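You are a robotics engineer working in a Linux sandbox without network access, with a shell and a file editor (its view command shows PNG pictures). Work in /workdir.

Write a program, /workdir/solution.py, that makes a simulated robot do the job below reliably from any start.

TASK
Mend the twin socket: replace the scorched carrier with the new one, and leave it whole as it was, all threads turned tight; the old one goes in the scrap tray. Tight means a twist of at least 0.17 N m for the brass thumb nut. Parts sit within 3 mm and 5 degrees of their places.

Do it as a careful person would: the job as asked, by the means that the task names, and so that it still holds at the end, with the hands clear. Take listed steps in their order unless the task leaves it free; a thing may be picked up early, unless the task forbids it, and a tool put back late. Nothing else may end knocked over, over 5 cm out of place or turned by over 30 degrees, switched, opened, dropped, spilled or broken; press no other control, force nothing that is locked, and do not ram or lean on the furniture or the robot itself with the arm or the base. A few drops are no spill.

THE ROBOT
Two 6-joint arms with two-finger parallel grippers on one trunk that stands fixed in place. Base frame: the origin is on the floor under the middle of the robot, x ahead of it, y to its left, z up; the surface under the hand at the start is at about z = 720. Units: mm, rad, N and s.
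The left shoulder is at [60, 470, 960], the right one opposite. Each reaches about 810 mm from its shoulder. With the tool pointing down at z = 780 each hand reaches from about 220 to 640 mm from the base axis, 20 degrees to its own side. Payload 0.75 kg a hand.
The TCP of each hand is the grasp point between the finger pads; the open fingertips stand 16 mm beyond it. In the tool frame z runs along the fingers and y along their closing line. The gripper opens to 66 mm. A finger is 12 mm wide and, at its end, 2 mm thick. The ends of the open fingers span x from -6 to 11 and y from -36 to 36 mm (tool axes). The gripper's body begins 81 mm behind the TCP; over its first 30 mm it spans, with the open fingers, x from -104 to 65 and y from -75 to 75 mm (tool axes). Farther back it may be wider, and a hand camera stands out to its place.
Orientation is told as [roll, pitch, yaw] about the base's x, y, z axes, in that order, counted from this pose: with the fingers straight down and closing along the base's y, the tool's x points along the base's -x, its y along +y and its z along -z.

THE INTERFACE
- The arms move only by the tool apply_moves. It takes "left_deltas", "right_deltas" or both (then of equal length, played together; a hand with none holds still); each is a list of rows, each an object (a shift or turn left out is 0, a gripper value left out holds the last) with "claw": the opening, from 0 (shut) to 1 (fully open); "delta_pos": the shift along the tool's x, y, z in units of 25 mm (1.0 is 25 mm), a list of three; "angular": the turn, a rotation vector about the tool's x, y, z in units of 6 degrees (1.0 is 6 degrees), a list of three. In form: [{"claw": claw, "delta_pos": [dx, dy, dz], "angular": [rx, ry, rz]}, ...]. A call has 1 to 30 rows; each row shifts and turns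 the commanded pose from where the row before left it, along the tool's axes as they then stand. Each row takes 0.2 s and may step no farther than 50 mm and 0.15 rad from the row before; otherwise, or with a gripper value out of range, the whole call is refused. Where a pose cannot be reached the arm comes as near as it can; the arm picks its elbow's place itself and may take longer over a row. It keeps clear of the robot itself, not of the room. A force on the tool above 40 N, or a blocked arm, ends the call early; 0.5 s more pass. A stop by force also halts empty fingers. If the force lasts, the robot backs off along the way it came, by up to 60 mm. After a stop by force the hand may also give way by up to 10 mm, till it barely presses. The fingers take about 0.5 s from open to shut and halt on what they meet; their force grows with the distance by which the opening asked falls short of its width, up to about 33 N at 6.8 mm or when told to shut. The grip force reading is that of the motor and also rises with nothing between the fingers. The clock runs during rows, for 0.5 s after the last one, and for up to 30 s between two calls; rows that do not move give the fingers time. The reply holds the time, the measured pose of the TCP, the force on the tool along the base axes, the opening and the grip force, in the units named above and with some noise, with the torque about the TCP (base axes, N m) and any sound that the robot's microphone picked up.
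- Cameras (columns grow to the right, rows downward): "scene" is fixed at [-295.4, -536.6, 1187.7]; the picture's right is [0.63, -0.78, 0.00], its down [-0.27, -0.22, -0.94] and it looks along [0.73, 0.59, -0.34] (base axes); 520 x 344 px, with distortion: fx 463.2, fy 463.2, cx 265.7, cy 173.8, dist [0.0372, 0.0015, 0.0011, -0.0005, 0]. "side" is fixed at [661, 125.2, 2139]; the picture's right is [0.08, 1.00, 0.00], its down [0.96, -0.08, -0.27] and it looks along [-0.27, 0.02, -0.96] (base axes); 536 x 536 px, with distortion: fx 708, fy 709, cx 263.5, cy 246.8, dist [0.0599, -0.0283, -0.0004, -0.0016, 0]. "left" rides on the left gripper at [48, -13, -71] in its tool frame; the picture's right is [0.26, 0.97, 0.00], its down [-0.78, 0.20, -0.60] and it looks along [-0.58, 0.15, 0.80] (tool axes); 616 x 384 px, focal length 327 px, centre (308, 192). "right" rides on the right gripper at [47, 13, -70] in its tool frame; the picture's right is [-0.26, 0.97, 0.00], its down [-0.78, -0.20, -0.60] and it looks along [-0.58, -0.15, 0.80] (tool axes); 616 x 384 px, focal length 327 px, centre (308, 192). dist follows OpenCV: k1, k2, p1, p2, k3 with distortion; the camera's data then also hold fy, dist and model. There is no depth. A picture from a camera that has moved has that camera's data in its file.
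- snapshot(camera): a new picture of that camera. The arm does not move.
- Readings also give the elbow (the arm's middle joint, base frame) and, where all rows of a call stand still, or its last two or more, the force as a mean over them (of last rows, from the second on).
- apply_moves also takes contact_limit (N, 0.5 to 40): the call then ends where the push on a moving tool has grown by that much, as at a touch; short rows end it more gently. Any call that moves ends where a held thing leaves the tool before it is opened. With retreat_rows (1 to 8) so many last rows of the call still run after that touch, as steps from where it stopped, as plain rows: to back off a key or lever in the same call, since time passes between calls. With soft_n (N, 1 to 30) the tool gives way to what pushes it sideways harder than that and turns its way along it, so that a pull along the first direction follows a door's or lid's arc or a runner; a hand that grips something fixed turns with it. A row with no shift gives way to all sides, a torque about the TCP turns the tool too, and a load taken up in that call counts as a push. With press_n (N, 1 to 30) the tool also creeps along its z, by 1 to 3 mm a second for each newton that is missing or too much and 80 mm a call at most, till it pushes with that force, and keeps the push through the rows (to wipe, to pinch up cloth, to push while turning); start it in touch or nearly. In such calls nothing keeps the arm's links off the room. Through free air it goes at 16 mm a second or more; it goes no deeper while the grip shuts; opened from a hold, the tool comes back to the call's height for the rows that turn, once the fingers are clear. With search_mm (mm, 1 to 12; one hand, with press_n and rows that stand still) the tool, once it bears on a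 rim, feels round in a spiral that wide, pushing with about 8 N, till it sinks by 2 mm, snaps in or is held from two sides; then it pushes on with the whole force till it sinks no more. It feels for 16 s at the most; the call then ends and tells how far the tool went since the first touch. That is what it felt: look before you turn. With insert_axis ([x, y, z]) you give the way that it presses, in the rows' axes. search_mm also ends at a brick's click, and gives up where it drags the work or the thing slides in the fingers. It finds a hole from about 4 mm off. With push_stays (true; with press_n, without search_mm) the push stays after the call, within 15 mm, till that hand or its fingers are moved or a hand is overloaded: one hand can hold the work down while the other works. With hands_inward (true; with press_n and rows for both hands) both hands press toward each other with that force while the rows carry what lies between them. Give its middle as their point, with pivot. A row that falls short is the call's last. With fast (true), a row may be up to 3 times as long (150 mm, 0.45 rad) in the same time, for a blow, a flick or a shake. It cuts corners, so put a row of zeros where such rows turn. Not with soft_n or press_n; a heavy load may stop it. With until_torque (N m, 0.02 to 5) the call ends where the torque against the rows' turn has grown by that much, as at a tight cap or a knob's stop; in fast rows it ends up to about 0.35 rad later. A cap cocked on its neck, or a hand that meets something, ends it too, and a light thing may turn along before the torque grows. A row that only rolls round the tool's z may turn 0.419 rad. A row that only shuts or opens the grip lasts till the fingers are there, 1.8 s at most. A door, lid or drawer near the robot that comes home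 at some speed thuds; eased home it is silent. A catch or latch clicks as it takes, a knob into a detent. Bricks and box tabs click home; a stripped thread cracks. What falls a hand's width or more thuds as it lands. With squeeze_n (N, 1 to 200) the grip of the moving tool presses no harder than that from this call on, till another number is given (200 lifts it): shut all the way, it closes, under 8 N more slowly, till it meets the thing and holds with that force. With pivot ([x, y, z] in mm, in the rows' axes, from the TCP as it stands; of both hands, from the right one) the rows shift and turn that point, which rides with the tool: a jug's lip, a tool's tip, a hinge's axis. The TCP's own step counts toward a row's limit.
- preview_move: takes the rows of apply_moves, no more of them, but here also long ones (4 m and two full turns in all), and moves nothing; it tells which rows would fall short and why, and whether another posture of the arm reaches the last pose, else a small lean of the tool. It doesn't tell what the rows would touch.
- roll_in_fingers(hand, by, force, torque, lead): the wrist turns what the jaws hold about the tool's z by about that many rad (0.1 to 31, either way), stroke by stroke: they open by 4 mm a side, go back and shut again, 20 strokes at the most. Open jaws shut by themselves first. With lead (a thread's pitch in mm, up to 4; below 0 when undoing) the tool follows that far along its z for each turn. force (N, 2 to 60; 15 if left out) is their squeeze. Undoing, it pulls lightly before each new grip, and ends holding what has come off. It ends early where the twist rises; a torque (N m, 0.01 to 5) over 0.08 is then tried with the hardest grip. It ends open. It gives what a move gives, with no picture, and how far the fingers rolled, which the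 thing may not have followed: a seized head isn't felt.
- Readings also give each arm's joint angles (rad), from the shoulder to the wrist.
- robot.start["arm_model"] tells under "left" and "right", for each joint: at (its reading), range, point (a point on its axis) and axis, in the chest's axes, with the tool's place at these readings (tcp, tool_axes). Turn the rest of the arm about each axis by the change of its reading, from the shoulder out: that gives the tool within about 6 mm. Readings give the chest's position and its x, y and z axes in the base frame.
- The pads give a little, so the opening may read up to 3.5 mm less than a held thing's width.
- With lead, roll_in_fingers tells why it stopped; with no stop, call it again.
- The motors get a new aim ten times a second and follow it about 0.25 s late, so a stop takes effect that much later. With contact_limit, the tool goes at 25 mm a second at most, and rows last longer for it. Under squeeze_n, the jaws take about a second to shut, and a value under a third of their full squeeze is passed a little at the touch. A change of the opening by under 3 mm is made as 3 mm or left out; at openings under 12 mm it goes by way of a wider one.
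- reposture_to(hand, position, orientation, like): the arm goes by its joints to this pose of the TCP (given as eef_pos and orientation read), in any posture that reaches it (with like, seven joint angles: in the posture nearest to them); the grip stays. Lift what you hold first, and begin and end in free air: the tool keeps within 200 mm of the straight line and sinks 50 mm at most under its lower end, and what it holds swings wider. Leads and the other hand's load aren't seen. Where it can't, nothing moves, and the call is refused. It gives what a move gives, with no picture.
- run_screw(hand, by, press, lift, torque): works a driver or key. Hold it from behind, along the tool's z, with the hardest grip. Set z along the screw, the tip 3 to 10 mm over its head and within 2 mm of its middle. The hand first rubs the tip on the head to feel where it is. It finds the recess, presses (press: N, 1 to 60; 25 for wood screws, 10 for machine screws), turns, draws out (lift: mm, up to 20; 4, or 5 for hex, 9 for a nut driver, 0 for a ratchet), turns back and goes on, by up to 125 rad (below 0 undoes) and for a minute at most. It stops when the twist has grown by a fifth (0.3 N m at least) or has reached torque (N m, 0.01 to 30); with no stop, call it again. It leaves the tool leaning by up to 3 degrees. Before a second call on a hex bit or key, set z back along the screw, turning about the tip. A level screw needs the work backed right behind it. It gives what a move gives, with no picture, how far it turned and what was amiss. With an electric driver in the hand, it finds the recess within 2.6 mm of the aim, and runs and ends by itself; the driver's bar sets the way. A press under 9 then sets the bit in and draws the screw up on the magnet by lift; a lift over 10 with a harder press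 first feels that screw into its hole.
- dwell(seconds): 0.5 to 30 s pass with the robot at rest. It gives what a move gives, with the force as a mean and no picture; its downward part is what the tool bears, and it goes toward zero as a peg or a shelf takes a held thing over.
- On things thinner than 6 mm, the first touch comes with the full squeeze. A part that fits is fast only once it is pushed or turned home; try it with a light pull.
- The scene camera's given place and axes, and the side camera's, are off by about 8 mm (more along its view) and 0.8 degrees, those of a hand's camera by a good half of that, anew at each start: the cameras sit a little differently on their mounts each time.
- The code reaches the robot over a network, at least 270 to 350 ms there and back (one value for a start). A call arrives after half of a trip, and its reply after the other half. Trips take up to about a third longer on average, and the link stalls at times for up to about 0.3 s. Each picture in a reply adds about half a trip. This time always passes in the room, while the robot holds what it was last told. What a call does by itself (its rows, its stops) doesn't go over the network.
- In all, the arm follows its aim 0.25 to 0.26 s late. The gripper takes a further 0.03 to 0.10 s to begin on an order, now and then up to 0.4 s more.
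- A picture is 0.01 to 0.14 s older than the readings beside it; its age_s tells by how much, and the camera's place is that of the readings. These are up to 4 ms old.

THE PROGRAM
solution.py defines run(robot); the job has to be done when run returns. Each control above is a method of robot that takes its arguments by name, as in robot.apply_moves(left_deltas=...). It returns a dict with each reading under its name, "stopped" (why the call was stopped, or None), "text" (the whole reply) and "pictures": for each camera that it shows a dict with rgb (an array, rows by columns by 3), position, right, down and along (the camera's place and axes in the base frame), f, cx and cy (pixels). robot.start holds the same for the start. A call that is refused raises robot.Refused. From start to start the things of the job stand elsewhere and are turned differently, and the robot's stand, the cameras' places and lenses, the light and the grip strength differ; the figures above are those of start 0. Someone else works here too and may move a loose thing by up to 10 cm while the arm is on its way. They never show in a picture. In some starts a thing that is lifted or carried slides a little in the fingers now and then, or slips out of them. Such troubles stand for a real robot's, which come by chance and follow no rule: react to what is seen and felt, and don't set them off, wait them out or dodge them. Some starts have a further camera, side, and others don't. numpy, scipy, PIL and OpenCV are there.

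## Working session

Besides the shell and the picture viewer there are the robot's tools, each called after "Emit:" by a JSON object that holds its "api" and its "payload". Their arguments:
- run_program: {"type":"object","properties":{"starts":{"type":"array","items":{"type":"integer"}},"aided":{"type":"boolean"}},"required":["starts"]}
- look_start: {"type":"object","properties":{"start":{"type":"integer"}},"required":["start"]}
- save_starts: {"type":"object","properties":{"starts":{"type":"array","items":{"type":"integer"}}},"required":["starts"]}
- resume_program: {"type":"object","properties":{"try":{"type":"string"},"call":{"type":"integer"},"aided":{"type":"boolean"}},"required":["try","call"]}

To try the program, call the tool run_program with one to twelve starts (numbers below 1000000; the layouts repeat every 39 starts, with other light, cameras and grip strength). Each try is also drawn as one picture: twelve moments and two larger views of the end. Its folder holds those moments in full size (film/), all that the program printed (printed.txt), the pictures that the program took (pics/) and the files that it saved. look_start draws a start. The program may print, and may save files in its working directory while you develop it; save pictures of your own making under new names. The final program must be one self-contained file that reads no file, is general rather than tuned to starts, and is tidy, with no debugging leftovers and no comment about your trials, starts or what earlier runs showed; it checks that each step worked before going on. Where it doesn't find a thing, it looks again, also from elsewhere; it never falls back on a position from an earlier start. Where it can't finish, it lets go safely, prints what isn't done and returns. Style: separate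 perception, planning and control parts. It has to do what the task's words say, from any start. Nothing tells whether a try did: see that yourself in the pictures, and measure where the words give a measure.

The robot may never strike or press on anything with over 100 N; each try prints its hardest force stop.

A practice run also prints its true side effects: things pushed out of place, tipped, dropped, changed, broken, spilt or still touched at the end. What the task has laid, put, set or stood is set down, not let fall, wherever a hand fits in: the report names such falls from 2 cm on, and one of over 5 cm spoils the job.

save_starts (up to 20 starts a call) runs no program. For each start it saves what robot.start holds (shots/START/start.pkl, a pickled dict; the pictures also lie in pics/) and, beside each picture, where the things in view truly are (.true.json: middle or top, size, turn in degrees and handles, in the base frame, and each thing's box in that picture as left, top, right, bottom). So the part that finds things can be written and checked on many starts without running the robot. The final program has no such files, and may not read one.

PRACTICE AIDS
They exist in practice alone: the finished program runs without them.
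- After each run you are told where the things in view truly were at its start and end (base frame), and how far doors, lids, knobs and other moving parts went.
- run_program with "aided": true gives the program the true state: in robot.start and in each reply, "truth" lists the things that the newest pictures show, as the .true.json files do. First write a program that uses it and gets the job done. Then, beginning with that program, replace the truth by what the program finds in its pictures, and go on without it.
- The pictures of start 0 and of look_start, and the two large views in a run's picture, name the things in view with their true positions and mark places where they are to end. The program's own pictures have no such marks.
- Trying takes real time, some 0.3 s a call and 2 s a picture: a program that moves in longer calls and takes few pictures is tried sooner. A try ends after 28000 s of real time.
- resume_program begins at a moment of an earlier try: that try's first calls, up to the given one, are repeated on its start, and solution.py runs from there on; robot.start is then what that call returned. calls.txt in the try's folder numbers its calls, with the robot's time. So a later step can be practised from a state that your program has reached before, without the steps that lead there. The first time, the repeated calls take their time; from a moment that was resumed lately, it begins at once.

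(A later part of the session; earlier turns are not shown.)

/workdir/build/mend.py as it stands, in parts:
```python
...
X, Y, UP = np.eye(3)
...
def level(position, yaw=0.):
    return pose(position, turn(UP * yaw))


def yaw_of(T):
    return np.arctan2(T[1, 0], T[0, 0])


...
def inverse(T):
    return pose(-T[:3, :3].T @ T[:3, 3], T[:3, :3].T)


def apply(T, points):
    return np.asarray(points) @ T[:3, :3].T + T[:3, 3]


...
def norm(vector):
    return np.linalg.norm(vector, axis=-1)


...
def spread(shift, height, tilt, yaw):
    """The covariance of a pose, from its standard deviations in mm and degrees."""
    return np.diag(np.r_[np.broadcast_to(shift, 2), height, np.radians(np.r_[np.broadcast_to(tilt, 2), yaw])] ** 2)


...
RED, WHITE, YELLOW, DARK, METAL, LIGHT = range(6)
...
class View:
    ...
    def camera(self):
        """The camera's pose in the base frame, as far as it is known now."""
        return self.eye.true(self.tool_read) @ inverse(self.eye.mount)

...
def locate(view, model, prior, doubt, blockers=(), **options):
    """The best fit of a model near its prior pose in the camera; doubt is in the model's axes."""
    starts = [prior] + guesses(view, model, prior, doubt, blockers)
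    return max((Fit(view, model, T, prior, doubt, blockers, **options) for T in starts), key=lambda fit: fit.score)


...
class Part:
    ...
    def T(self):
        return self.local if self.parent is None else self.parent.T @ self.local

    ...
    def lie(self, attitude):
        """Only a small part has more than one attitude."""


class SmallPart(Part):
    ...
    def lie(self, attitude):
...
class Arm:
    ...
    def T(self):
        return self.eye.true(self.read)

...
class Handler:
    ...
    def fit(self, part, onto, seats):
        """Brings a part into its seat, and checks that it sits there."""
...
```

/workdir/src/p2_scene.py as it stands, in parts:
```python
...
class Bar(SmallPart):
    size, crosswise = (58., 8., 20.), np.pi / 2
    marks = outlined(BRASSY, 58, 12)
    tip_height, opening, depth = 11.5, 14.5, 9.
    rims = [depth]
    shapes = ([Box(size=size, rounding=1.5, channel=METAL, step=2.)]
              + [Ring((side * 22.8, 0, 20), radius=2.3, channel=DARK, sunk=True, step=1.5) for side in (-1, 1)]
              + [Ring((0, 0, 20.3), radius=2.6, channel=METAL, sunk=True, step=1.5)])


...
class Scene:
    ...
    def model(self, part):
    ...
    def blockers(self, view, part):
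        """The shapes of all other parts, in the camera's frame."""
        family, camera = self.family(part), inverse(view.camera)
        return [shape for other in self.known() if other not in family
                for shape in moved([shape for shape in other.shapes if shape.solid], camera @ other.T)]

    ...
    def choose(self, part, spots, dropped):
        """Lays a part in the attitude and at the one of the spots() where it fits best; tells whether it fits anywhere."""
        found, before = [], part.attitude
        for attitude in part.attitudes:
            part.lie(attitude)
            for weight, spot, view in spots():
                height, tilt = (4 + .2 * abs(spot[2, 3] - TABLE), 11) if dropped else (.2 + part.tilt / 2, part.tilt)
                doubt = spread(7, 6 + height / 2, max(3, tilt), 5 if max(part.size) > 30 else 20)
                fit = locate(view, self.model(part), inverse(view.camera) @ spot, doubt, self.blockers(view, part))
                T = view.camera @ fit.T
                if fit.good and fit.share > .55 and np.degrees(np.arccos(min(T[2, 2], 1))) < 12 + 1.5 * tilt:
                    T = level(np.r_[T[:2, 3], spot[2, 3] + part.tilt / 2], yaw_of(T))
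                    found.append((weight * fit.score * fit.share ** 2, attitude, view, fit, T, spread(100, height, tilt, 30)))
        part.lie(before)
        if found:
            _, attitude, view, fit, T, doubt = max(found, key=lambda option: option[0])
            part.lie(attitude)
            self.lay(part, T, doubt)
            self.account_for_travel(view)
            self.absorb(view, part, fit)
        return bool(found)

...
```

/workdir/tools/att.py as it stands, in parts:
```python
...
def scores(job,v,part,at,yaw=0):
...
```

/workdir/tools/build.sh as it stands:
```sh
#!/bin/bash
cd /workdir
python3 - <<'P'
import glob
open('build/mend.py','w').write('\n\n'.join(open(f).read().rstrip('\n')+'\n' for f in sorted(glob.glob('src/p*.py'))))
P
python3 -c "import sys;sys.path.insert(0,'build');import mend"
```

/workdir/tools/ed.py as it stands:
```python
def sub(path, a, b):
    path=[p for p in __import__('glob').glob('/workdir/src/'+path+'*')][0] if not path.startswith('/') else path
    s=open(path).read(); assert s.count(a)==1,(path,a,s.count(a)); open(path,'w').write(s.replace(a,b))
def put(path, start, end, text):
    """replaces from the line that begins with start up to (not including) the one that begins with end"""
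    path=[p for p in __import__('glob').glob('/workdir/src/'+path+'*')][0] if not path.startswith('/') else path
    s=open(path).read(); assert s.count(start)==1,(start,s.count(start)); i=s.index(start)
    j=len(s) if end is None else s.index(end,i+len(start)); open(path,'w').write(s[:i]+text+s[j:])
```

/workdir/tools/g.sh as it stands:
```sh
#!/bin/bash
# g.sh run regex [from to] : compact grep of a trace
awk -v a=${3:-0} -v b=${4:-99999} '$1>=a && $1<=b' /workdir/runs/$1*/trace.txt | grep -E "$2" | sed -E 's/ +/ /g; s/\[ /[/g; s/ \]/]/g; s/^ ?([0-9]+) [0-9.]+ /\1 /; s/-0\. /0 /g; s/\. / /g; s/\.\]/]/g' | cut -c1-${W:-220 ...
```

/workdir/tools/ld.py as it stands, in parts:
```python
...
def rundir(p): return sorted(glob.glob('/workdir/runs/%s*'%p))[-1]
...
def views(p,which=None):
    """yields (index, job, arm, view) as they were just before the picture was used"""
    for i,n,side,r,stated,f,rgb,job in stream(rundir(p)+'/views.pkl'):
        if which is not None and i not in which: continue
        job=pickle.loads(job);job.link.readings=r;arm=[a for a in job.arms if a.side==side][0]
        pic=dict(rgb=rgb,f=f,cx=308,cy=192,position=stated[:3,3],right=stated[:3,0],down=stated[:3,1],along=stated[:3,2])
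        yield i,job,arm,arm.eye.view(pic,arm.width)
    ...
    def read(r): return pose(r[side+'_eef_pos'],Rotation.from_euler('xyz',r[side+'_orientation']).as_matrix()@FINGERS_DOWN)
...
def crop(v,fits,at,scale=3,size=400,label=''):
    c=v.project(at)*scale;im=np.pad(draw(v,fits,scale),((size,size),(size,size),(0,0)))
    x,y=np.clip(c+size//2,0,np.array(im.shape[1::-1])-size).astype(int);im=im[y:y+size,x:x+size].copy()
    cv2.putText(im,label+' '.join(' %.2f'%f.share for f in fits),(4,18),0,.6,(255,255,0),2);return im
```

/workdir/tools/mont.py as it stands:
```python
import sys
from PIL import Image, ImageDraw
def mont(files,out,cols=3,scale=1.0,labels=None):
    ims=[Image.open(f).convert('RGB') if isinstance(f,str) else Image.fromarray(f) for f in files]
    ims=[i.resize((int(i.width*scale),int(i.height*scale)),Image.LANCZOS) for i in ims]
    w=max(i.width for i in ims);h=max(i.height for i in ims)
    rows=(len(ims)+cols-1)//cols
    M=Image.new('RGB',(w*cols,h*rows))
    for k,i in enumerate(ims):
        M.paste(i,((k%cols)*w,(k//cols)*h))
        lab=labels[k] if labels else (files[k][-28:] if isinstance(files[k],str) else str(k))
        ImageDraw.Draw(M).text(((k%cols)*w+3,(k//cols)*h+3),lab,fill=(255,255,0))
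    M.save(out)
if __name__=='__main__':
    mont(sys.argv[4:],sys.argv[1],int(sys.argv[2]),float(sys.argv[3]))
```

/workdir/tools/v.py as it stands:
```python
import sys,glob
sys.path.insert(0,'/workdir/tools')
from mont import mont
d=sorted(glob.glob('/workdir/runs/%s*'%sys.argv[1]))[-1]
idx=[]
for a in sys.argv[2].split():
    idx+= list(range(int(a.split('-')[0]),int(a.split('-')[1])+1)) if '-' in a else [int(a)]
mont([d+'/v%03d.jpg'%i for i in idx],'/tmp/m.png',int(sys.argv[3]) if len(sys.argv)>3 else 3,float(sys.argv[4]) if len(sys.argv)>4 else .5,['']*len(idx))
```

```bash
cd /workdir; cat tools/idv.py; echo ------; cat tools/att.py; echo -----; cat dev/hooks.py
```

```text
exec(open('tools/att.py').read())
ims=[]
for run in sys.argv[1:]:
  L=open(rundir(run)+'/trace.txt').read().split('\n')
  idx=[int([x for x in L[:k] if ' look ' in x][-1].split()[3]) for k,l in enumerate(L) if ' identify ' in l]
  for i,j,a,v in views(run,idx):
    n=min([n for n in j.scene.bars+j.scene.nuts if n.parent is None],key=lambda n:norm(n.T[:3,3]-a.T[:3,3]));p=n.T[:3,3]
    s,b=scores(j,v,n,p,yaw_of(n.T));print(run,i,s)
    ims.append(crop(v,[b[1]] if b else [],apply(inverse(v.camera),p+UP*6),scale=2.5,size=500,label='%d %s'%(i,b and b[2])))
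ims+=[ims[0]*0]*(-len(ims)%3)
cv2.imwrite('/tmp/m.png',np.vstack([np.hstack(ims[k:k+3]) for k in range(0,len(ims),3)])[...,::-1])
------
exec(open('tools/ld.py').read())
def scores(job,v,part,at,yaw=0):
    sc=job.scene;out=[];fits=[]
    part.parent,part.local=None,level(at,yaw)
    for a in part.attitudes:
        part.lie(a);F=[locate(v,sc.model(part),inverse(v.camera)@level(at,yaw+q*np.pi/2),spread(7,8,11,5 if max(part.size)>30 else 20),sc.blockers(v,part)) for q in range(4)]
        F=sorted([f for f in F if f.count and (v.camera@f.T)[2,2]>.88],key=lambda f:-f.score*f.share**2)
        out.append('%s:%s'%(a,' '.join('%.0f(%.2f)'%(f.score*f.share**2,f.share) for f in F[:2 if a==1 and max(part.size)>30 else 1])));fits+=[(f.score*f.share**2,f,a) for f in F]
    part.lie(None)
    return '  '.join(out),max(fits,key=lambda f:f[0]) if fits else None
-----
"""Development hooks: trace, overlays, checkpoints."""
import sys, pickle, time, functools, traceback, importlib.util
import numpy as np, cv2
np.set_printoptions(precision=1, suppress=True, linewidth=220)
def load(path):
    spec = importlib.util.spec_from_file_location('mend', path); M = importlib.util.module_from_spec(spec)
    sys.modules['mend'] = M; spec.loader.exec_module(M); return M
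class S: n = 0; depth = 0; link = None; view = None; pic = 0; job = None; fits = []; step = 0; t0 = time.time(); first = 0
CALIBRATE = False
NAMES = {'socket': 'socket block', 'cover': 'socket cover', 'thumb nut': 'brass thumb nut'}
def tr(*a):
    t = S.link.readings['time_s'] if S.link else 0
    with open('trace.txt', 'a') as f: print('%4d %6.1f' % (S.n, t), ' ' * S.depth, *a, file=f)
def truth(part):
    ts = [t for t in S.link.readings.get('truth', []) if t['name'] == NAMES.get(part.name, part.name) and 'centre' in t]
    if not ts or part.root.local is None: return ''
    T = part.T; c = T[:3, 3] + T[:3, 2] * (37 if part.name == 'socket' else part.size[2] / 2)
    if part.attitude is not None: T = T @ part.frame
    t = min(ts, key=lambda t: np.linalg.norm(c - t['centre']))
    dy = (np.degrees(np.arctan2(T[1, 0], T[0, 0])) - t['yaw'] + 90) % 180 - 90
    if part.attitude is not None or t['tilt'] > 30: return 'A%s TRUE %s y%d t%d err %s %.1f' % (part.attitude, [int(v) for v in t['centre']], t['yaw'], t['tilt'], c - t['centre'], dy)
    return 'TRUE %s y%d t%d err %s %.1f' % ([int(v) for v in t['centre']], t['yaw'], t['tilt'], c - t['centre'], dy)
def fmt(a):
    if isinstance(a, np.ndarray): return str(a[:3, 3] if a.shape == (4, 4) else a) if a.size <= 16 else '..'
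    if isinstance(a, (float, np.floating)): return '%.2f' % a
    if isinstance(a, (list, tuple)): return '[..]' if len(a) > 3 else '(' + ','.join(map(fmt, a)) + ')'
    return getattr(a, 'side', None) or getattr(a, 'name', None) or (str(a) if isinstance(a, (int, str, bool, np.bool_, type(None))) else type(a).__name__)
def state(arm):
    r = arm.reading
    return '%s at %s q7 %.2f F %s Mz %.2f w %.1f' % (arm.side[0], arm.T[:3, 3], r('joint angles')[6], np.array(r('ft_force')), r('moment')[2], arm.width)
def flush():
    if S.view is None: return
    v = S.view; im = cv2.resize(v.rgb.astype(np.uint8), None, fx=1.5, fy=1.5, interpolation=cv2.INTER_CUBIC); lab = v.label
    for name, f in S.fits:
        lab += ' %s %.2f' % (name[:9], f.share)
        if not f.count: continue
        for uv, h in zip(v.project(f.outline.points @ f.T[:3, :3].T + f.T[:3, 3]), f.hit):
            x, y = ((uv + .5) * 1.5).astype(int); im[max(y, 0):max(y + 2, 0), max(x, 0):max(x + 2, 0)] = (0, 200, 255) if h > .4 else (255, 0, 255)
    cv2.putText(im, lab[:90], (4, 566), 0, .6, (255, 255, 0), 2)
    cv2.imwrite('v%03d.jpg' % v.index, im[..., ::-1], [1, 88])
def install(M):
    call0 = M.Link.call
    def call(self, control, **k):
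        S.link = self; r = call0(self, control, **k); S.n += 1
        with open('log.pkl', 'ab') as f: pickle.dump((S.n, control, k, {a: b for a, b in r.items() if a != 'pictures'}), f)
        if r.get('stopped'): tr('STOP', r['stopped'])
        for l in r['text'].split('\n'):
            if 'sound' in l or 'heard' in l: tr('SOUND', l)
        return r
    M.Link.call = call
    M.Link.__getstate__ = lambda self: {'readings': None}
    look0 = M.Arm.look
    def look(self):
        flush(); v = look0(self); S.pic += 1; v.index = S.pic; v.label = '%d c%d' % (S.pic, S.n); S.view = v; S.fits = []
        tr('look', S.pic, state(self))
        with open('views.pkl', 'ab') as f: pickle.dump((S.pic, S.n, self.side, {k: x for k, x in S.link.readings.items() if k != 'pictures'}, v.stated, v.focal, v.rgb.astype(np.uint8), pickle.dumps(S.job)), f)
        return v
    M.Arm.look = look
    locate0 = M.locate
    def locate(view, *a, **k):
        f = locate0(view, *a, **k); S.all = getattr(S, 'all', [])[-11:] + [f]; S.last = f; S.lastview = view; return f
    M.locate = locate
    def seeing(name):
        f0 = getattr(M.Scene, name)
        def f(self, view, part, *a, **k):
            before = part.local; S.last = None; t = time.time()
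            ok = f0(self, view, part, *a, **k)
            fit = S.last
            if fit is not None and name not in ('search', 'identify') and S.lastview is S.view: S.fits.append((part.name, fit)); flush()
            if name == 'identify': tr('attitudes', *['%s:%s' % (t, ','.join('%.0f' % max(f.score * f.share ** 2, 0) if f.count else '-' for f in S.all[4 * i:4 * i + 4])) for i, t in enumerate(part.attitudes)])
            d = '' if before is None or part.local is None else np.array(M.offset(before, part.local) * [1, 1, 1, 57.3, 57.3, 57.3])
            eye = getattr(view, 'eye', None)
            e = 'eye %s' % (M.gap(np.eye(4), eye.local) * [1, 1, 1, 57.3, 57.3, 57.3]) if name == 'track' else 'local %s' % (M.gap(np.eye(4), part.local)[:3]) if part.local is not None else ''
            tr(name, part.name, 'ok' if ok else 'FAIL', '%.2f/%d' % (fit.share, fit.count) if fit else '', 'd', d, e, truth(part))
            return ok
        setattr(M.Scene, name, f)
    for n in ('track', 'measure', 'search', 'identify'): seeing(n)
    def traced(cls, name, after=None, enter=True):
        f0 = getattr(cls, name)
        @functools.wraps(f0)
        def f(self, *a, **k):
            n0 = S.n
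            if enter: tr('>' + name, *map(fmt, a))
            S.depth += 1
            try: r = f0(self, *a, **k)
            finally: S.depth -= 1
            if after: after(self, a, k, r, S.n - n0)
            return r
        setattr(cls, name, f)
    for cls in (M.Handler, M.Job):
        for n, v in list(vars(cls).items()):
            if callable(v) and not isinstance(v, staticmethod) and not n.startswith('_') and n not in ('steps', 'holder', 'observe', 'check_load', 'carry_out', 'go', 'grip_nut', 'shut_on', 'take', 'check_grip', 'stroke', 'pushing'): traced(cls, n)
    def held(arm): return truth(arm.held) if arm.held is not None else ''
    traced(M.Arm, 'settle', lambda s, a, k, r, n: n and tr('settle', n, 'left', M.gap(s.T, a[0]) * [1, 1, 1, 1e3, 1e3, 1e3]), False)
    traced(M.Arm, 'lower', lambda s, a, k, r, n: tr('lower', n, 'left', -M.gap(s.T, a[0]) * [1, 1, 1, 1e3, 1e3, 1e3], state(s), held(s)), False)
    traced(M.Arm, 'travel', lambda s, a, k, r, n: tr('travel', n, 'h %.0f' % a[1], 'left', M.gap(s.T, a[0])[:3], 'posture', np.array(s.kinematics.posture(s.read)), state(s)), False)
    traced(M.Arm, 'grip', lambda s, a, k, r, n: tr('grip', a[0], state(s)), False)
    traced(M.Arm, 'rise', lambda s, a, k, r, n: tr('rise %.0f' % a[0], state(s), held(s)), False)
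    traced(M.Job, 'stroke', lambda s, a, k, r, n: tr('stroke', n, r, state(a[0]), truth(a[1])[:28], truth(S.job.scene.block)[:28]), False)
    traced(M.Job, 'wrench', lambda s, a, k, r, n: tr('wrenched', n, '%.2f' % r, truth(a[1])[:28], truth(S.job.scene.block)[:28]), False)
    def rel(arm):
        if arm.held is None or not hasattr(S, 'seat'): return ''
        return M.offset(S.onto.T @ S.seat, arm.held.T) * [1, 1, 1, 57, 57, 57]
    aim0 = M.Handler.aim
    def aim(self, arm, onto, seat): S.onto, S.seat = onto, seat; return aim0(self, arm, onto, seat)
    M.Handler.aim = aim
    traced(M.Arm, 'dip', lambda s, a, k, r, n: s.held and tr('dip', rel(s), 'Fz %.0f' % s.reading('ft_force')[2], held(s)[:30]), False)
    traced(M.Arm, 'stir', lambda s, a, k, r, n: tr('stir', rel(s), 'Fz %.0f' % s.reading('ft_force')[2], held(s)[:30], truth(S.job.scene.block)[:24]), False)
    letgo0 = M.Handler.let_go
    def let_go(self, arm):
        part = arm.held
        if part.parent is not None and part.parent is not self.scene.tray and CALIBRATE:
            saved = pickle.dumps((self.scene.doubt, [b.local for b in self.scene.bodies], arm.eye.last_read)); parent, seat = part.parent, part.local
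            part.parent, part.local = arm, S.local; tr('seated by aim', part.name, rel(arm), held(arm)[:30])
            view = arm.look(); self.check_load(arm, view); self.scene.track(view, parent.root); tr('seated by look', part.name, rel(arm))
            self.scene.doubt, locs, arm.eye.last_read = pickle.loads(saved); part.parent = parent
            for b, l in zip(self.scene.bodies, locs): b.local = l
        return letgo0(self, arm)
    M.Handler.let_go = let_go
    rim0 = M.Handler.pass_rim
    def pass_rim(self, arm, rim): S.local = arm.held.local; return rim0(self, arm, rim)
    M.Handler.pass_rim = pass_rim
    for n in ('grasp', 'parking', 'socket_shift'): traced(M.Planner, n, lambda s, a, k, r, c, n=n: tr('plan', n, fmt(r), 'lean %.0f' % np.degrees(np.arccos(-r[2][2, 2])) if n == 'grasp' else ''), False)
    init0 = M.Job.__init__
    def init(self, robot):
        init0(self, robot); S.job = self; S.link = self.link
    M.Job.__init__ = init
    carry0 = M.Job.carry_out
    def carry(self, step):
        pickle.dump((self, S.n, S.step, S.pic), open('ck%02d.pkl' % S.step, 'wb'))
        tr('=== STEP', S.step, 'call', S.n, 'real %.0f cpu %.0f' % (time.time() - S.t0, time.process_time())); S.step += 1
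        return carry0(self, step)
    M.Job.carry_out = carry
    T0 = M.Trouble.__init__
    def tinit(self, *a): T0(self, *a); tr('!!! TROUBLE', *a)
    M.Trouble.__init__ = tinit
def restore(robot, path):
    job, S.n, S.step, S.pic = pickle.load(open('/workdir/runs/' + path + '.pkl', 'rb'))
    job.link.robot, job.link.readings = robot, robot.start; S.job, S.link = job, job.link
    if not hasattr(job.planner, 'relief'):
        M = sys.modules['mend']; rows = []
        with open('/workdir/runs/' + path.split('/')[0] + '/views.pkl', 'rb') as f: rows = [pickle.load(f) for _ in range(11)]
        early = pickle.loads(rows[-1][-1]); vs = []
        for i, n, side, r, stated, focal, rgb, _ in rows[:10]:
            vs.append([a for a in early.arms if a.side == side][0].eye.view(dict(rgb=rgb, f=focal, cx=308, cy=192, position=stated[:3, 3], right=stated[:3, 0], down=stated[:3, 1], along=stated[:3, 2]), r[side + '_gripper_width']))
        job.planner = M.Planner(early.scene, job.arms); job.planner.map_table(vs); job.planner.scene = job.scene
    return job
def resume(M, robot, path, last=None):
    job = restore(robot, path); first = S.step; steps0 = M.Job.steps
    M.Job.steps = lambda self: steps0(self)[first:last]
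    cls = M.Job
    def once(robot): M.Job = cls; return job
    M.Job = once
    try: M.run(robot)
    finally: M.Job = cls; flush()

def sabotage(M, drops):
    """practice only: lets the load fall before an insertion; drops = [(name, lean, side tilt, height)] in order"""
    insert0 = M.Handler.insert; drops = list(drops)
    def insert(self, arm, onto, seats):
        part = arm.held
        if drops and part.name == drops[0][0]:
            _, lean, side, height = drops.pop(0); place = self.planner.parking(arm, part)
            tilt = M.pose(M.UP * height, M.turn(np.radians([side, lean, 0])))
            self.go(arm, place @ tilt @ M.inverse(part.local)); arm.grip(66); arm.rise(40); arm.grip(0); self.check_grip(arm)
        return insert0(self, arm, onto, seats)
    M.Handler.insert = insert
```

```bash
cd /workdir; tools/build.sh; cat tools/ld.py; W=170 tools/g.sh 030_start15 'attitudes|identify' ; python3 tools/v.py 030_start15 "45 54 63 68 78 89" 3 0.7
```

```text
import sys,pickle,glob,time
sys.path.insert(0,'/workdir/dev');sys.path.insert(0,'/workdir/tools')
import hooks
M=hooks.load('/workdir/build/mend.py');globals().update({k:v for k,v in vars(M).items() if not k.startswith('__')})
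from mont import mont
np.set_printoptions(precision=1,suppress=True,linewidth=220)
def rundir(p): return sorted(glob.glob('/workdir/runs/%s*'%p))[-1]
def stream(path):
    with open(path,'rb') as f:
        while True:
            try: yield pickle.load(f)
            except EOFError: return
def log(p): return list(stream(rundir(p)+'/log.pkl'))
def views(p,which=None):
    """yields (index, job, arm, view) as they were just before the picture was used"""
    for i,n,side,r,stated,f,rgb,job in stream(rundir(p)+'/views.pkl'):
        if which is not None and i not in which: continue
        job=pickle.loads(job);job.link.readings=r;arm=[a for a in job.arms if a.side==side][0]
        pic=dict(rgb=rgb,f=f,cx=308,cy=192,position=stated[:3,3],right=stated[:3,0],down=stated[:3,1],along=stated[:3,2])
        yield i,job,arm,arm.eye.view(pic,arm.width)
def draw(v,fits,scale=1.5,label=''):
    im=cv2.resize(v.rgb.astype(np.uint8),None,fx=scale,fy=scale,interpolation=cv2.INTER_CUBIC)
    for f in fits:
        label+=' %.2f'%f.share
        if not f.count: continue
        for uv,h in zip(v.project(apply(f.T,f.outline.points)),f.hit):
            x,y=((uv+.5)*scale).astype(int);im[max(y,0):max(y+2,0),max(x,0):max(x+2,0)]=(0,200,255) if h>.4 else (255,0,255)
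    cv2.putText(im,label,(4,18),0,.6,(255,255,0),2)
    return im
def commands(L,side,K,cmd=None):
    """per call: commanded joints of each row, joints read before and after"""
    out=[];q=None
    def read(r): return pose(r[side+'_eef_pos'],Rotation.from_euler('xyz',r[side+'_orientation']).as_matrix()@FINGERS_DOWN)
    for n,c,k,r in L:
        if 'time_s' not in r: continue
        qa=K.solve(read(r),np.array(r[side+'_joint angles'])[K.JOINTS]);rows=[];q=qa if q is None else q
        if c=='reposture_to' and k['hand']==side: cmd=pose(k['position'],Rotation.from_euler('xyz',k['orientation']).as_matrix()@FINGERS_DOWN);rows=[K.solve(cmd,qa)]
        elif c=='apply_moves' and side+'_deltas' in k and cmd is not None:
            qq=q
            for row in k[side+'_deltas']:
                cmd=nudged(cmd,np.r_[np.array(row.get('delta_pos',[0,0,0]))*25,np.array(row.get('angular',[0,0,0]))*np.radians(6)]);qq=K.solve(cmd,qq);rows.append(qq)
            if r['stopped']: cmd=read(r)
        if rows: out.append((n,np.array(rows),q,qa,r,k))
        q=qa
    return out
from scipy.spatial import cKDTree
def calibrate(build,par,free,data,iters=4,psd=1.5):
    """data: dicts with V, prior, doubt, blockers"""
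    par=dict(par);p0=dict(par)
    for it in range(iters):
        for d in data:
            Md=build(par)
            f=locate(d['V'],Md,d['prior'],d['doubt'],d.get('blockers',()),swell=.3)
            d['T']=f.T;d['fit']=f
        if not free: break
        H=np.eye(len(free))/psd**2;g=-np.array([par[k]-p0[k] for k in free])/psd**2
        for d in data:
            V=d['V'];O=Outline(V,build(par),d['T'],d.get('blockers',()))
            if len(O.points)<10: continue
            at,cl=O.peaks(V,6);like=cl*np.exp(-.5*(at/(3.5 if it<iters-2 else 1.3))**2);j=like.argmax(1);w=like.max(1)*O.weight;a=at[np.arange(len(j)),j]
            def shift(p,T):
                Q=Outline(V,build(p),T,(),margin=-50);t=cKDTree(np.c_[Q.uv,Q.shape*1e3,Q.normal*20]);dist,i=t.query(np.c_[O.uv,O.shape*1e3,O.normal*20])
                return np.where(dist<15,((Q.uv[i]-O.uv)*Q.normal[i]).sum(1),0)
            J=[np.clip(shift({**par,k:par[k]+.05},d['T'])/.05,-8,8) for k in free]
            e=np.r_[[.05]*3,[5e-4]*3]
            Jp=[((V.project(apply(nudged(d['T'],np.eye(6)[k]*e[k]),O.points))-O.uv)*O.normal).sum(1)/e[k] for k in range(6)]
            Jb=[np.array([0,1,0,-1,0,1.])[O.channel],np.isin(O.channel,(YELLOW,METAL))*1.]
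            A=np.array(J+Jp+Jb).T;Hh=(A.T*w)@A/2;gg=A.T@(w*a)/2;n=len(free);P=np.linalg.inv(d['doubt'])
            Hh[n:n+6,n:n+6]+=P;gg[n:n+6]-=P@offset(d['prior'],d['T']);Hh[-2:,-2:]+=np.eye(2)/.3**2;K=Hh[:n,n:]@np.linalg.inv(Hh[n:,n:])
            H+=Hh[:n,:n]-K@Hh[n:,:n];g+=gg[:n]-K@gg[n:]
        for k,dx in zip(free,np.linalg.solve(H,g)):par[k]+=dx
    if free: print({k:(round(float(par[k]),2),round(float(s),2)) for k,s in zip(free,np.sqrt(np.diag(np.linalg.inv(H))))})
    print('share',[round(d['fit'].share,2) for d in data])
    return par
def crop(v,fits,at,scale=3,size=400,label=''):
    c=v.project(at)*scale;im=np.pad(draw(v,fits,scale),((size,size),(size,size),(0,0)))
    x,y=np.clip(c+size//2,0,np.array(im.shape[1::-1])-size).astype(int);im=im[y:y+size,x:x+size].copy()
    cv2.putText(im,label+' '.join(' %.2f'%f.share for f in fits),(4,18),0,.6,(255,255,0),2);return im
348 attitudes None:0,14,0,14 1:37,10,37,10 2:18,0,18,0
348 identify contact bar ok 0.17/93 d [-1.2 -3.3 -0.2 -1.2 4 -179.2] local [379.9 291.4 719.3] A1 TRUE [381, 289, 724] y124 t90 err [-1 2.4 -0.7] 0.6
414 attitudes None:16,4,16,3 1:0,3,0,3 2:2,43,0,43
414 identify contact bar ok 0.86/98 d [-3.1 2.1 0.2 5 -2.7 90.1] local [372.6 316.1 720.2] 
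473 attitudes None:49,0,49,3 1:0,3,0,13 2:2,39,0,39
473 identify contact bar ok 0.83/98 d [-1.1 2.1 2.5 4 -2.4 0.5] local [373.9 314.6 722.5] TRUE [372, 309, 730] y133 t0 err [1.1 5.4 2.5] 0.2
499 attitudes None:0,12,0,12 1:37,6,35,6 2:16,0,15,0
499 identify contact bar ok 0.19/84 d [-3.1 -4.4 0.5 3 -5.7 1] local [361.2 316.7 720.8] A1 TRUE [361, 311, 724] y136 t90 err [0.1 5.7 0.8] 0.5
564 attitudes None:52,0,52,0 1:0,7,0,13 2:1,51,0,51
564 identify contact bar ok 0.90/98 d [-1.7 -1.1 1.5 3.4 -0.5 -0.1] local [370.5 312.3 721.5] TRUE [364, 308, 730] y136 t0 err [6.1 3.9 1.5] -0.9
630 attitudes None:48,1,49,0 1:0,6,1,12 2:1,30,1,29
630 identify contact bar ok 0.85/69 d [-3.9 -4.9 -3.4 0.7 3.5 179.4] local [257.3 27.8 734.2] TRUE [257, 29, 747] y-89 t0 err [0.1 -1.2 -2.8] -2.0
```

View /tmp/m.png

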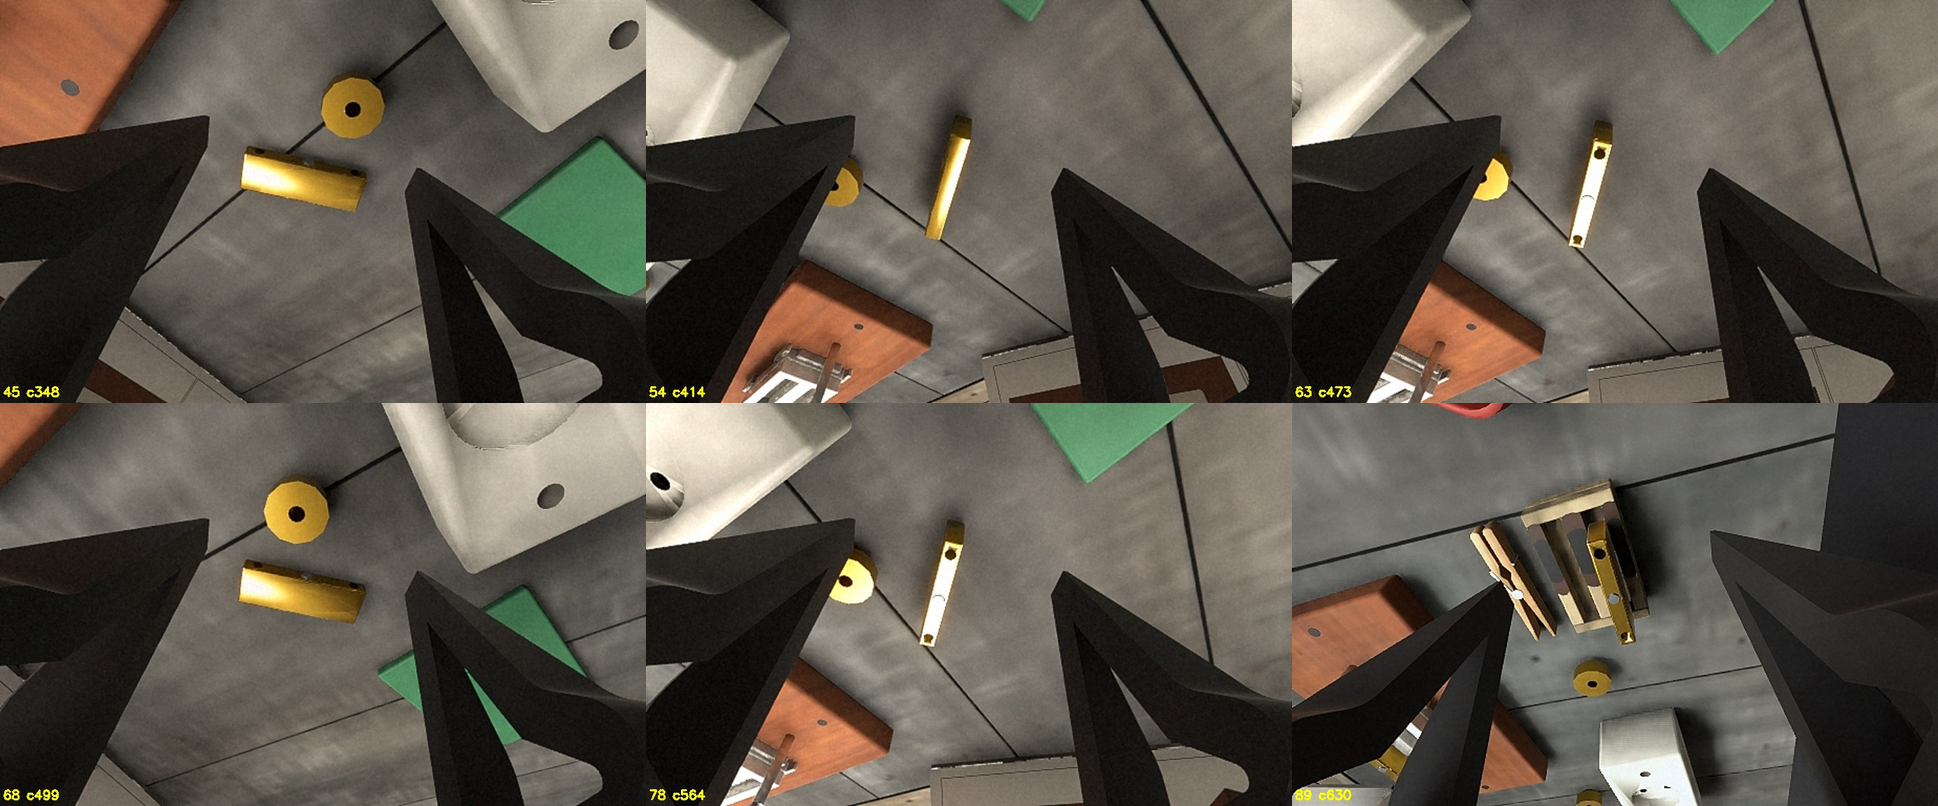

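```bash
cd /workdir; cat > tools/idv.py <<'E'
exec(open('tools/ld.py').read())
ims=[]
for run in sys.argv[1:]:
  L=open(rundir(run)+'/trace.txt').read().split('\n')
  idx={int([x for x in L[:k] if ' look ' in x][-1].split()[3]):l for k,l in enumerate(L) if ' identify ' in l}
  for i,j,a,v in views(run,idx):
    sc=j.scene;kind=sc.bars if 'bar' in idx[i] else sc.nuts
    n=min([n for n in kind if n.parent is None],key=lambda n:norm(n.T[:3,3]-a.T[:3,3]));p=n.T[:3,3].copy();yaw=yaw_of(n.T)
    F=[]
    for at in n.attitudes:
      n.lie(at)
      for q in range(4):
        f=locate(v,sc.model(n),inverse(v.camera)@level(p,yaw+q*np.pi/2),spread(7,8,11,5 if max(n.size)>30 else 20),sc.blockers(v,n))
        if f.good and (v.camera@f.T)[2,2]>.88: F.append((f.score*f.share**2,at,q,f))
    F.sort(key=lambda f:-f[0]);print(run,i)
    for r,at,q,f in F[:4]: print('   ',at,q,'%.1f score %.1f share %.2f'%(r,f.score,f.share),['%.2f/%d'%(f.hit[f.outline.shape==s].mean(),(f.outline.shape==s).sum()) for s in np.unique(f.outline.shape)])
    ims.append(crop(v,[F[0][3]] if F else [],apply(inverse(v.camera),p+UP*8),scale=3.5,size=500,label='%d %s'%(i,F and F[0][1])))
ims+=[ims[0]*0]*(-len(ims)%3)
cv2.imwrite('/tmp/m.png',np.vstack([np.hstack(ims[k:k+3]) for k in range(0,len(ims),3)])[...,::-1])
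E
python3 tools/idv.py 030_start15
```

```text
030_start15 45
    1 2 37.1 score 54.8 share 0.82 ['0.82/96']
    1 0 36.7 score 63.9 share 0.76 ['0.82/96', '0.77/10', '0.69/10', '0.23/10']
    2 0 17.7 score 39.5 share 0.67 ['0.67/96']
    2 2 17.7 score 39.6 share 0.67 ['0.67/96']
030_start15 54
    2 1 43.3 score 59.1 share 0.86 ['0.86/98']
    2 3 43.3 score 59.1 share 0.86 ['0.86/98']
    None 2 16.4 score 39.7 share 0.64 ['0.85/72', '0.20/10', '0.09/10', '0.14/10']
    None 0 16.4 score 39.7 share 0.64 ['0.85/72', '0.09/10', '0.20/10', '0.14/10']
030_start15 63
    None 0 48.6 score 72.5 share 0.82 ['0.86/98', '0.89/10', '0.87/10', '0.33/10']
    None 2 48.6 score 72.5 share 0.82 ['0.86/98', '0.87/10', '0.89/10', '0.33/10']
    2 1 39.3 score 56.9 share 0.83 ['0.83/98']
    2 3 39.3 score 56.9 share 0.83 ['0.83/98']
030_start15 68
    1 0 37.4 score 64.3 share 0.76 ['0.81/96', '0.85/10', '0.56/10', '0.43/10']
    1 2 35.0 score 53.4 share 0.81 ['0.81/96']
    2 0 15.6 score 37.3 share 0.65 ['0.65/96']
    2 2 15.5 score 37.2 share 0.65 ['0.65/96']
030_start15 78
    None 0 52.0 score 74.7 share 0.83 ['0.88/98', '0.87/10', '0.88/10', '0.33/10']
    None 2 52.0 score 74.7 share 0.83 ['0.88/98', '0.88/10', '0.87/10', '0.33/10']
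    2 3 50.6 score 63.1 share 0.90 ['0.90/98']
    2 1 50.6 score 63.1 share 0.90 ['0.90/98']
030_start15 89
    None 0 49.0 score 62.8 share 0.88 ['0.90/70', '0.97/10', '0.69/10', '0.89/10']
    None 2 48.9 score 62.8 share 0.88 ['0.90/70', '0.69/10', '0.97/10', '0.88/10']
    2 1 29.3 score 40.6 share 0.85 ['0.85/69']
    2 3 29.1 score 40.5 share 0.85 ['0.85/69']
```

View /tmp/m.png

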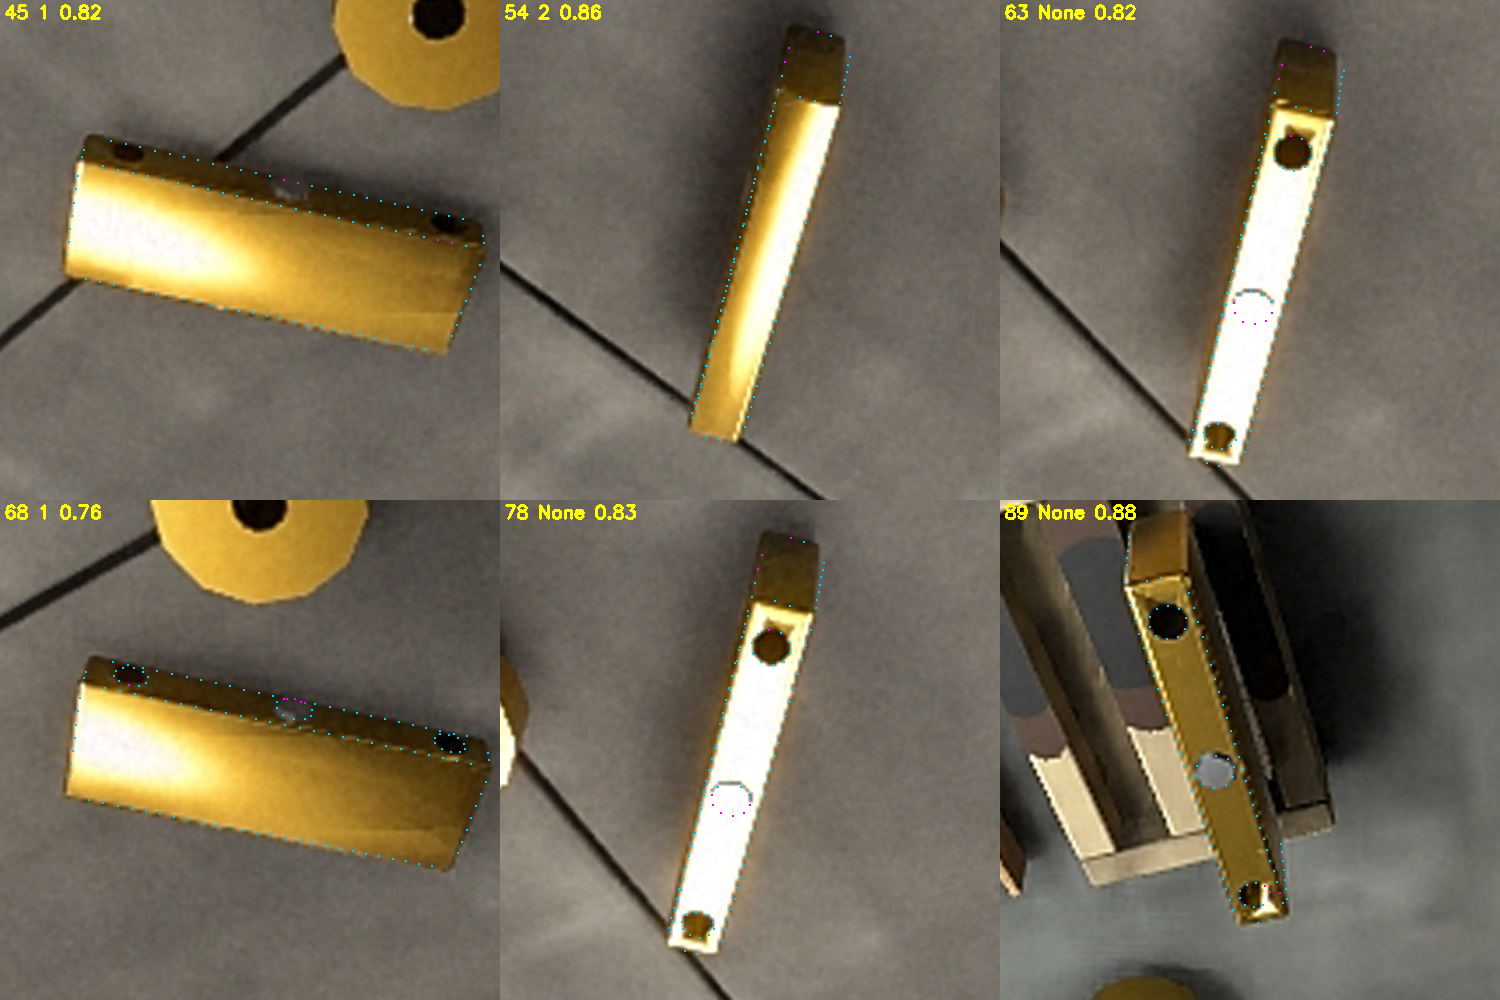

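```bash
cd /workdir; python3 - <<'E'
exec(open('tools/ed.py').read())
sub('p2','found.append((weight * fit.score * fit.share ** 2, attitude','found.append((weight * (fit.score - .2 * fit.count), attitude')
sub('p2','radius=2.3, channel=DARK, sunk=True, step=1.5) for side','radius=2.3, channel=DARK, sunk=True, step=1.) for side')
E
sed -i 's/f.score\*f.share\*\*2/(f.score-.2*f.count)/g' tools/idv.py tools/att.py; sed -i 's/f.score \* f.share \*\* 2/f.score - .2 * f.count/' dev/hooks.py
tools/build.sh; python3 tools/idv.py 030_start15 | cut -c1-110 | grep -v "^    2 [02]"; grep -l identify runs/*/trace.txt; W=150 tools/g.sh 029_start25 'look|search|TROUBLE' 524 700 | cut -c1-140 | head -50
```

```text
030_start15 45
    1 0 40.3 score 67.1 share 0.75 ['0.82/96', '0.80/14', '0.66/14', '0.21/10']
    1 2 35.6 score 54.8 share 0.82 ['0.82/96']
030_start15 54
    2 1 39.5 score 59.1 share 0.86 ['0.86/98']
    2 3 39.5 score 59.1 share 0.86 ['0.86/98']
    None 0 17.0 score 39.0 share 0.61 ['0.85/72', '0.06/14', '0.24/14', '0.14/10']
    None 2 17.0 score 39.0 share 0.61 ['0.85/72', '0.24/14', '0.06/14', '0.14/10']
030_start15 63
    None 2 48.7 score 75.9 share 0.81 ['0.84/98', '0.90/14', '0.87/14', '0.33/10']
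    None 0 48.7 score 75.9 share 0.81 ['0.84/98', '0.87/14', '0.90/14', '0.33/10']
    2 1 37.3 score 56.9 share 0.83 ['0.83/98']
    2 3 37.3 score 56.9 share 0.83 ['0.83/98']
030_start15 68
    1 0 41.1 score 67.9 share 0.76 ['0.81/96', '0.85/14', '0.55/14', '0.43/10']
    1 2 34.2 score 53.4 share 0.81 ['0.81/96']
030_start15 78
    None 2 54.4 score 81.6 share 0.85 ['0.89/98', '0.91/14', '0.91/14', '0.33/10']
    None 0 54.2 score 81.4 share 0.85 ['0.89/98', '0.91/14', '0.91/14', '0.31/10']
    2 3 43.5 score 63.1 share 0.90 ['0.90/98']
    2 1 43.5 score 63.1 share 0.90 ['0.90/98']
030_start15 89
    None 2 45.4 score 67.0 share 0.88 ['0.89/70', '0.68/14', '0.97/14', '0.88/10']
    None 0 45.3 score 66.9 share 0.87 ['0.89/70', '0.97/14', '0.67/14', '0.88/10']
    2 1 26.8 score 40.6 share 0.85 ['0.85/69']
    2 3 26.7 score 40.5 share 0.85 ['0.85/69']
runs/030_start15/trace.txt
524 look 74 l at [430.5 137.5 812.6] q7 2.08 F [-0.8 1.8 -8.4] Mz 0.07 w 66.0
529 look 75 l at [300 47.2 782.7] q7 -0.31 F [2.4 -3.9 4.2] Mz 0.08 w 36.0
532 look 76 l at [301.5 46.5 754.2] q7 -0.31 F [2.6 -4.9 5.7] Mz -0.02 w 36.0
543 look 77 l at [302.1 46.3 754] q7 -0.31 F [3.8 -4.9 -7.7] Mz -0.02 w 22.1
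545 !!! TROUBLE stopped in row 5 (left hand): the held thing left the tool; the commanded pose is now the measured one
548 look 78 l at [279.7 83.7 931.8] q7 -0.08 F [8.6 -15.6 -0.7] Mz -0.07 w 66.0
548 search thumb nut ok 0.91/72 d [34.9 24.6 0.5 2.3 5.2 73.4] local [268.1 72.3 720.5] TRUE [272, 62, 726] y24 t180 err [-4.2 10.7 0.5] -23
548 !!! TROUBLE the thumb nut has slipped out
551 look 79 l at [267.5 76.3 782.2] q7 0.21 F [2.9 -4.6 4.4] Mz -0.03 w 36.0
554 look 80 l at [267 69.8 754.3] q7 0.51 F [-0.5 2.5 -3.2] Mz -0.01 w 36.0
561 look 81 l at [271 65.4 751.7] q7 0.38 F [7.8 -13.3 -9.3] Mz 0.03 w 22.1
564 look 82 l at [427.3 80.3 829.6] q7 -0.07 F [-16.2 15.7 -0.2] Mz -0.03 w 22.1
568 look 83 l at [426.9 77.9 820.5] q7 -0.06 F [4.4 -5.6 -1] Mz 0.00 w 22.1
580 look 84 l at [428.1 78.1 829.9] q7 -0.06 F [-1.9 2.2 -7.6] Mz 0.02 w 36.1
584 look 85 l at [427.4 75.9 850.6] q7 2.35 F [-5.3 6.8 1.2] Mz -0.04 w 36.1
587 look 86 l at [426.7 77.6 820.6] q7 2.35 F [2.1 -2.2 -1.8] Mz -0.01 w 36.1
594 look 87 l at [426.7 77 807.4] q7 2.35 F [3.1 -4.6 -1.3] Mz -0.03 w 36.1
618 look 88 l at [425.6 75.7 803.5] q7 -2.36 F [6.2 -7.3 -1.7] Mz 0.02 w 36.1
649 look 89 l at [425.8 75.8 801.6] q7 -2.44 F [-4 4.3 -2.6] Mz 0.04 w 36.1
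680 look 90 l at [427 74.9 800.9] q7 -2.43 F [-0.6 2.5 -2.5] Mz -0.03 w 36.1
```

```bash
cd /workdir; cat > tools/nutatt.py <<'E'
exec(open('tools/att.py').read())
import re
ims=[]
for run in sys.argv[1:]:
  L=open(rundir(run)+'/trace.txt').read().split('\n')
  idx=[];on=False
  for k,l in enumerate(L):
    if '=== STEP' in l: on=int(l.split()[4]) in (11,12)
    if on and '>reach_for' in l and 'nut' in l and 'straddle' not in L[k-1]: idx.append(int([x for x in L[k:] if ' look ' in x][0].split()[3]))
  for i,j,a,v in views(run,idx):
    ns=[n for n in j.scene.nuts if n.parent is None]
    if not ns: continue
    n=min(ns,key=lambda n:norm(n.T[:3,3]-a.T[:3,3]));p=n.T[:3,3]
    s,b=scores(j,v,n,p,yaw_of(n.T));print(run,i,s)
    ims.append(crop(v,[b[1]] if b else [],apply(inverse(v.camera),p+UP*6),scale=2.5,size=280,label='%s %d %s'%(run[-2:],i,b and b[2])))
ims+=[ims[0]*0]*(-len(ims)%6)
cv2.imwrite('/tmp/m.png',np.vstack([np.hstack(ims[k:k+6]) for k in range(0,len(ims),6)])[...,::-1])
E
python3 tools/nutatt.py $(ls runs | grep ^029)
```

```text
029_start0 63 None:26(0.81)  1:5(0.54)  2:14(0.64)
029_start0 66 None:31(0.92)  1:-5(0.41)  2:18(0.71)
029_start0 80 None:24(0.82)  1:1(0.49)  2:14(0.65)
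029_start13 64 None:23(0.81)  1:6(0.55)  2:15(0.65)
029_start13 76 None:-33(0.00)  1:-33(0.00)  2:-42(0.00)
029_start13 78 None:24(0.83)  1:4(0.53)  2:11(0.63)
029_start15 63 None:25(0.84)  1:2(0.50)  2:20(0.70)
029_start15 75 None:26(0.80)  1:2(0.48)  2:17(0.67)
029_start25 75 None:22(0.80)  1:3(0.52)  2:10(0.61)
029_start25 79 None:19(0.71)  1:5(0.54)  2:35(0.81)
029_start25 94 None:24(0.82)  1:1(0.49)  2:11(0.63)
029_start33 72 None:26(0.80)  1:3(0.52)  2:11(0.60)
029_start33 85 None:20(0.77)  1:-1(0.44)  2:10(0.61)
029_start6 64 None:27(0.82)  1:5(0.55)  2:13(0.61)
029_start6 67 None:26(0.81)  1:7(0.56)  2:7(0.53)
029_start6 69 None:19(0.84)  1:-14(0.37)  2:1(0.57)
029_start6 70 None:26(0.81)  1:2(0.50)  2:9(0.61)
029_start6 81 None:25(0.84)  1:0(0.49)  2:13(0.65)
029_start7 76 None:25(0.84)  1:4(0.53)  2:12(0.64)
029_start7 89 None:23(0.80)  1:4(0.52)  2:10(0.62)
```

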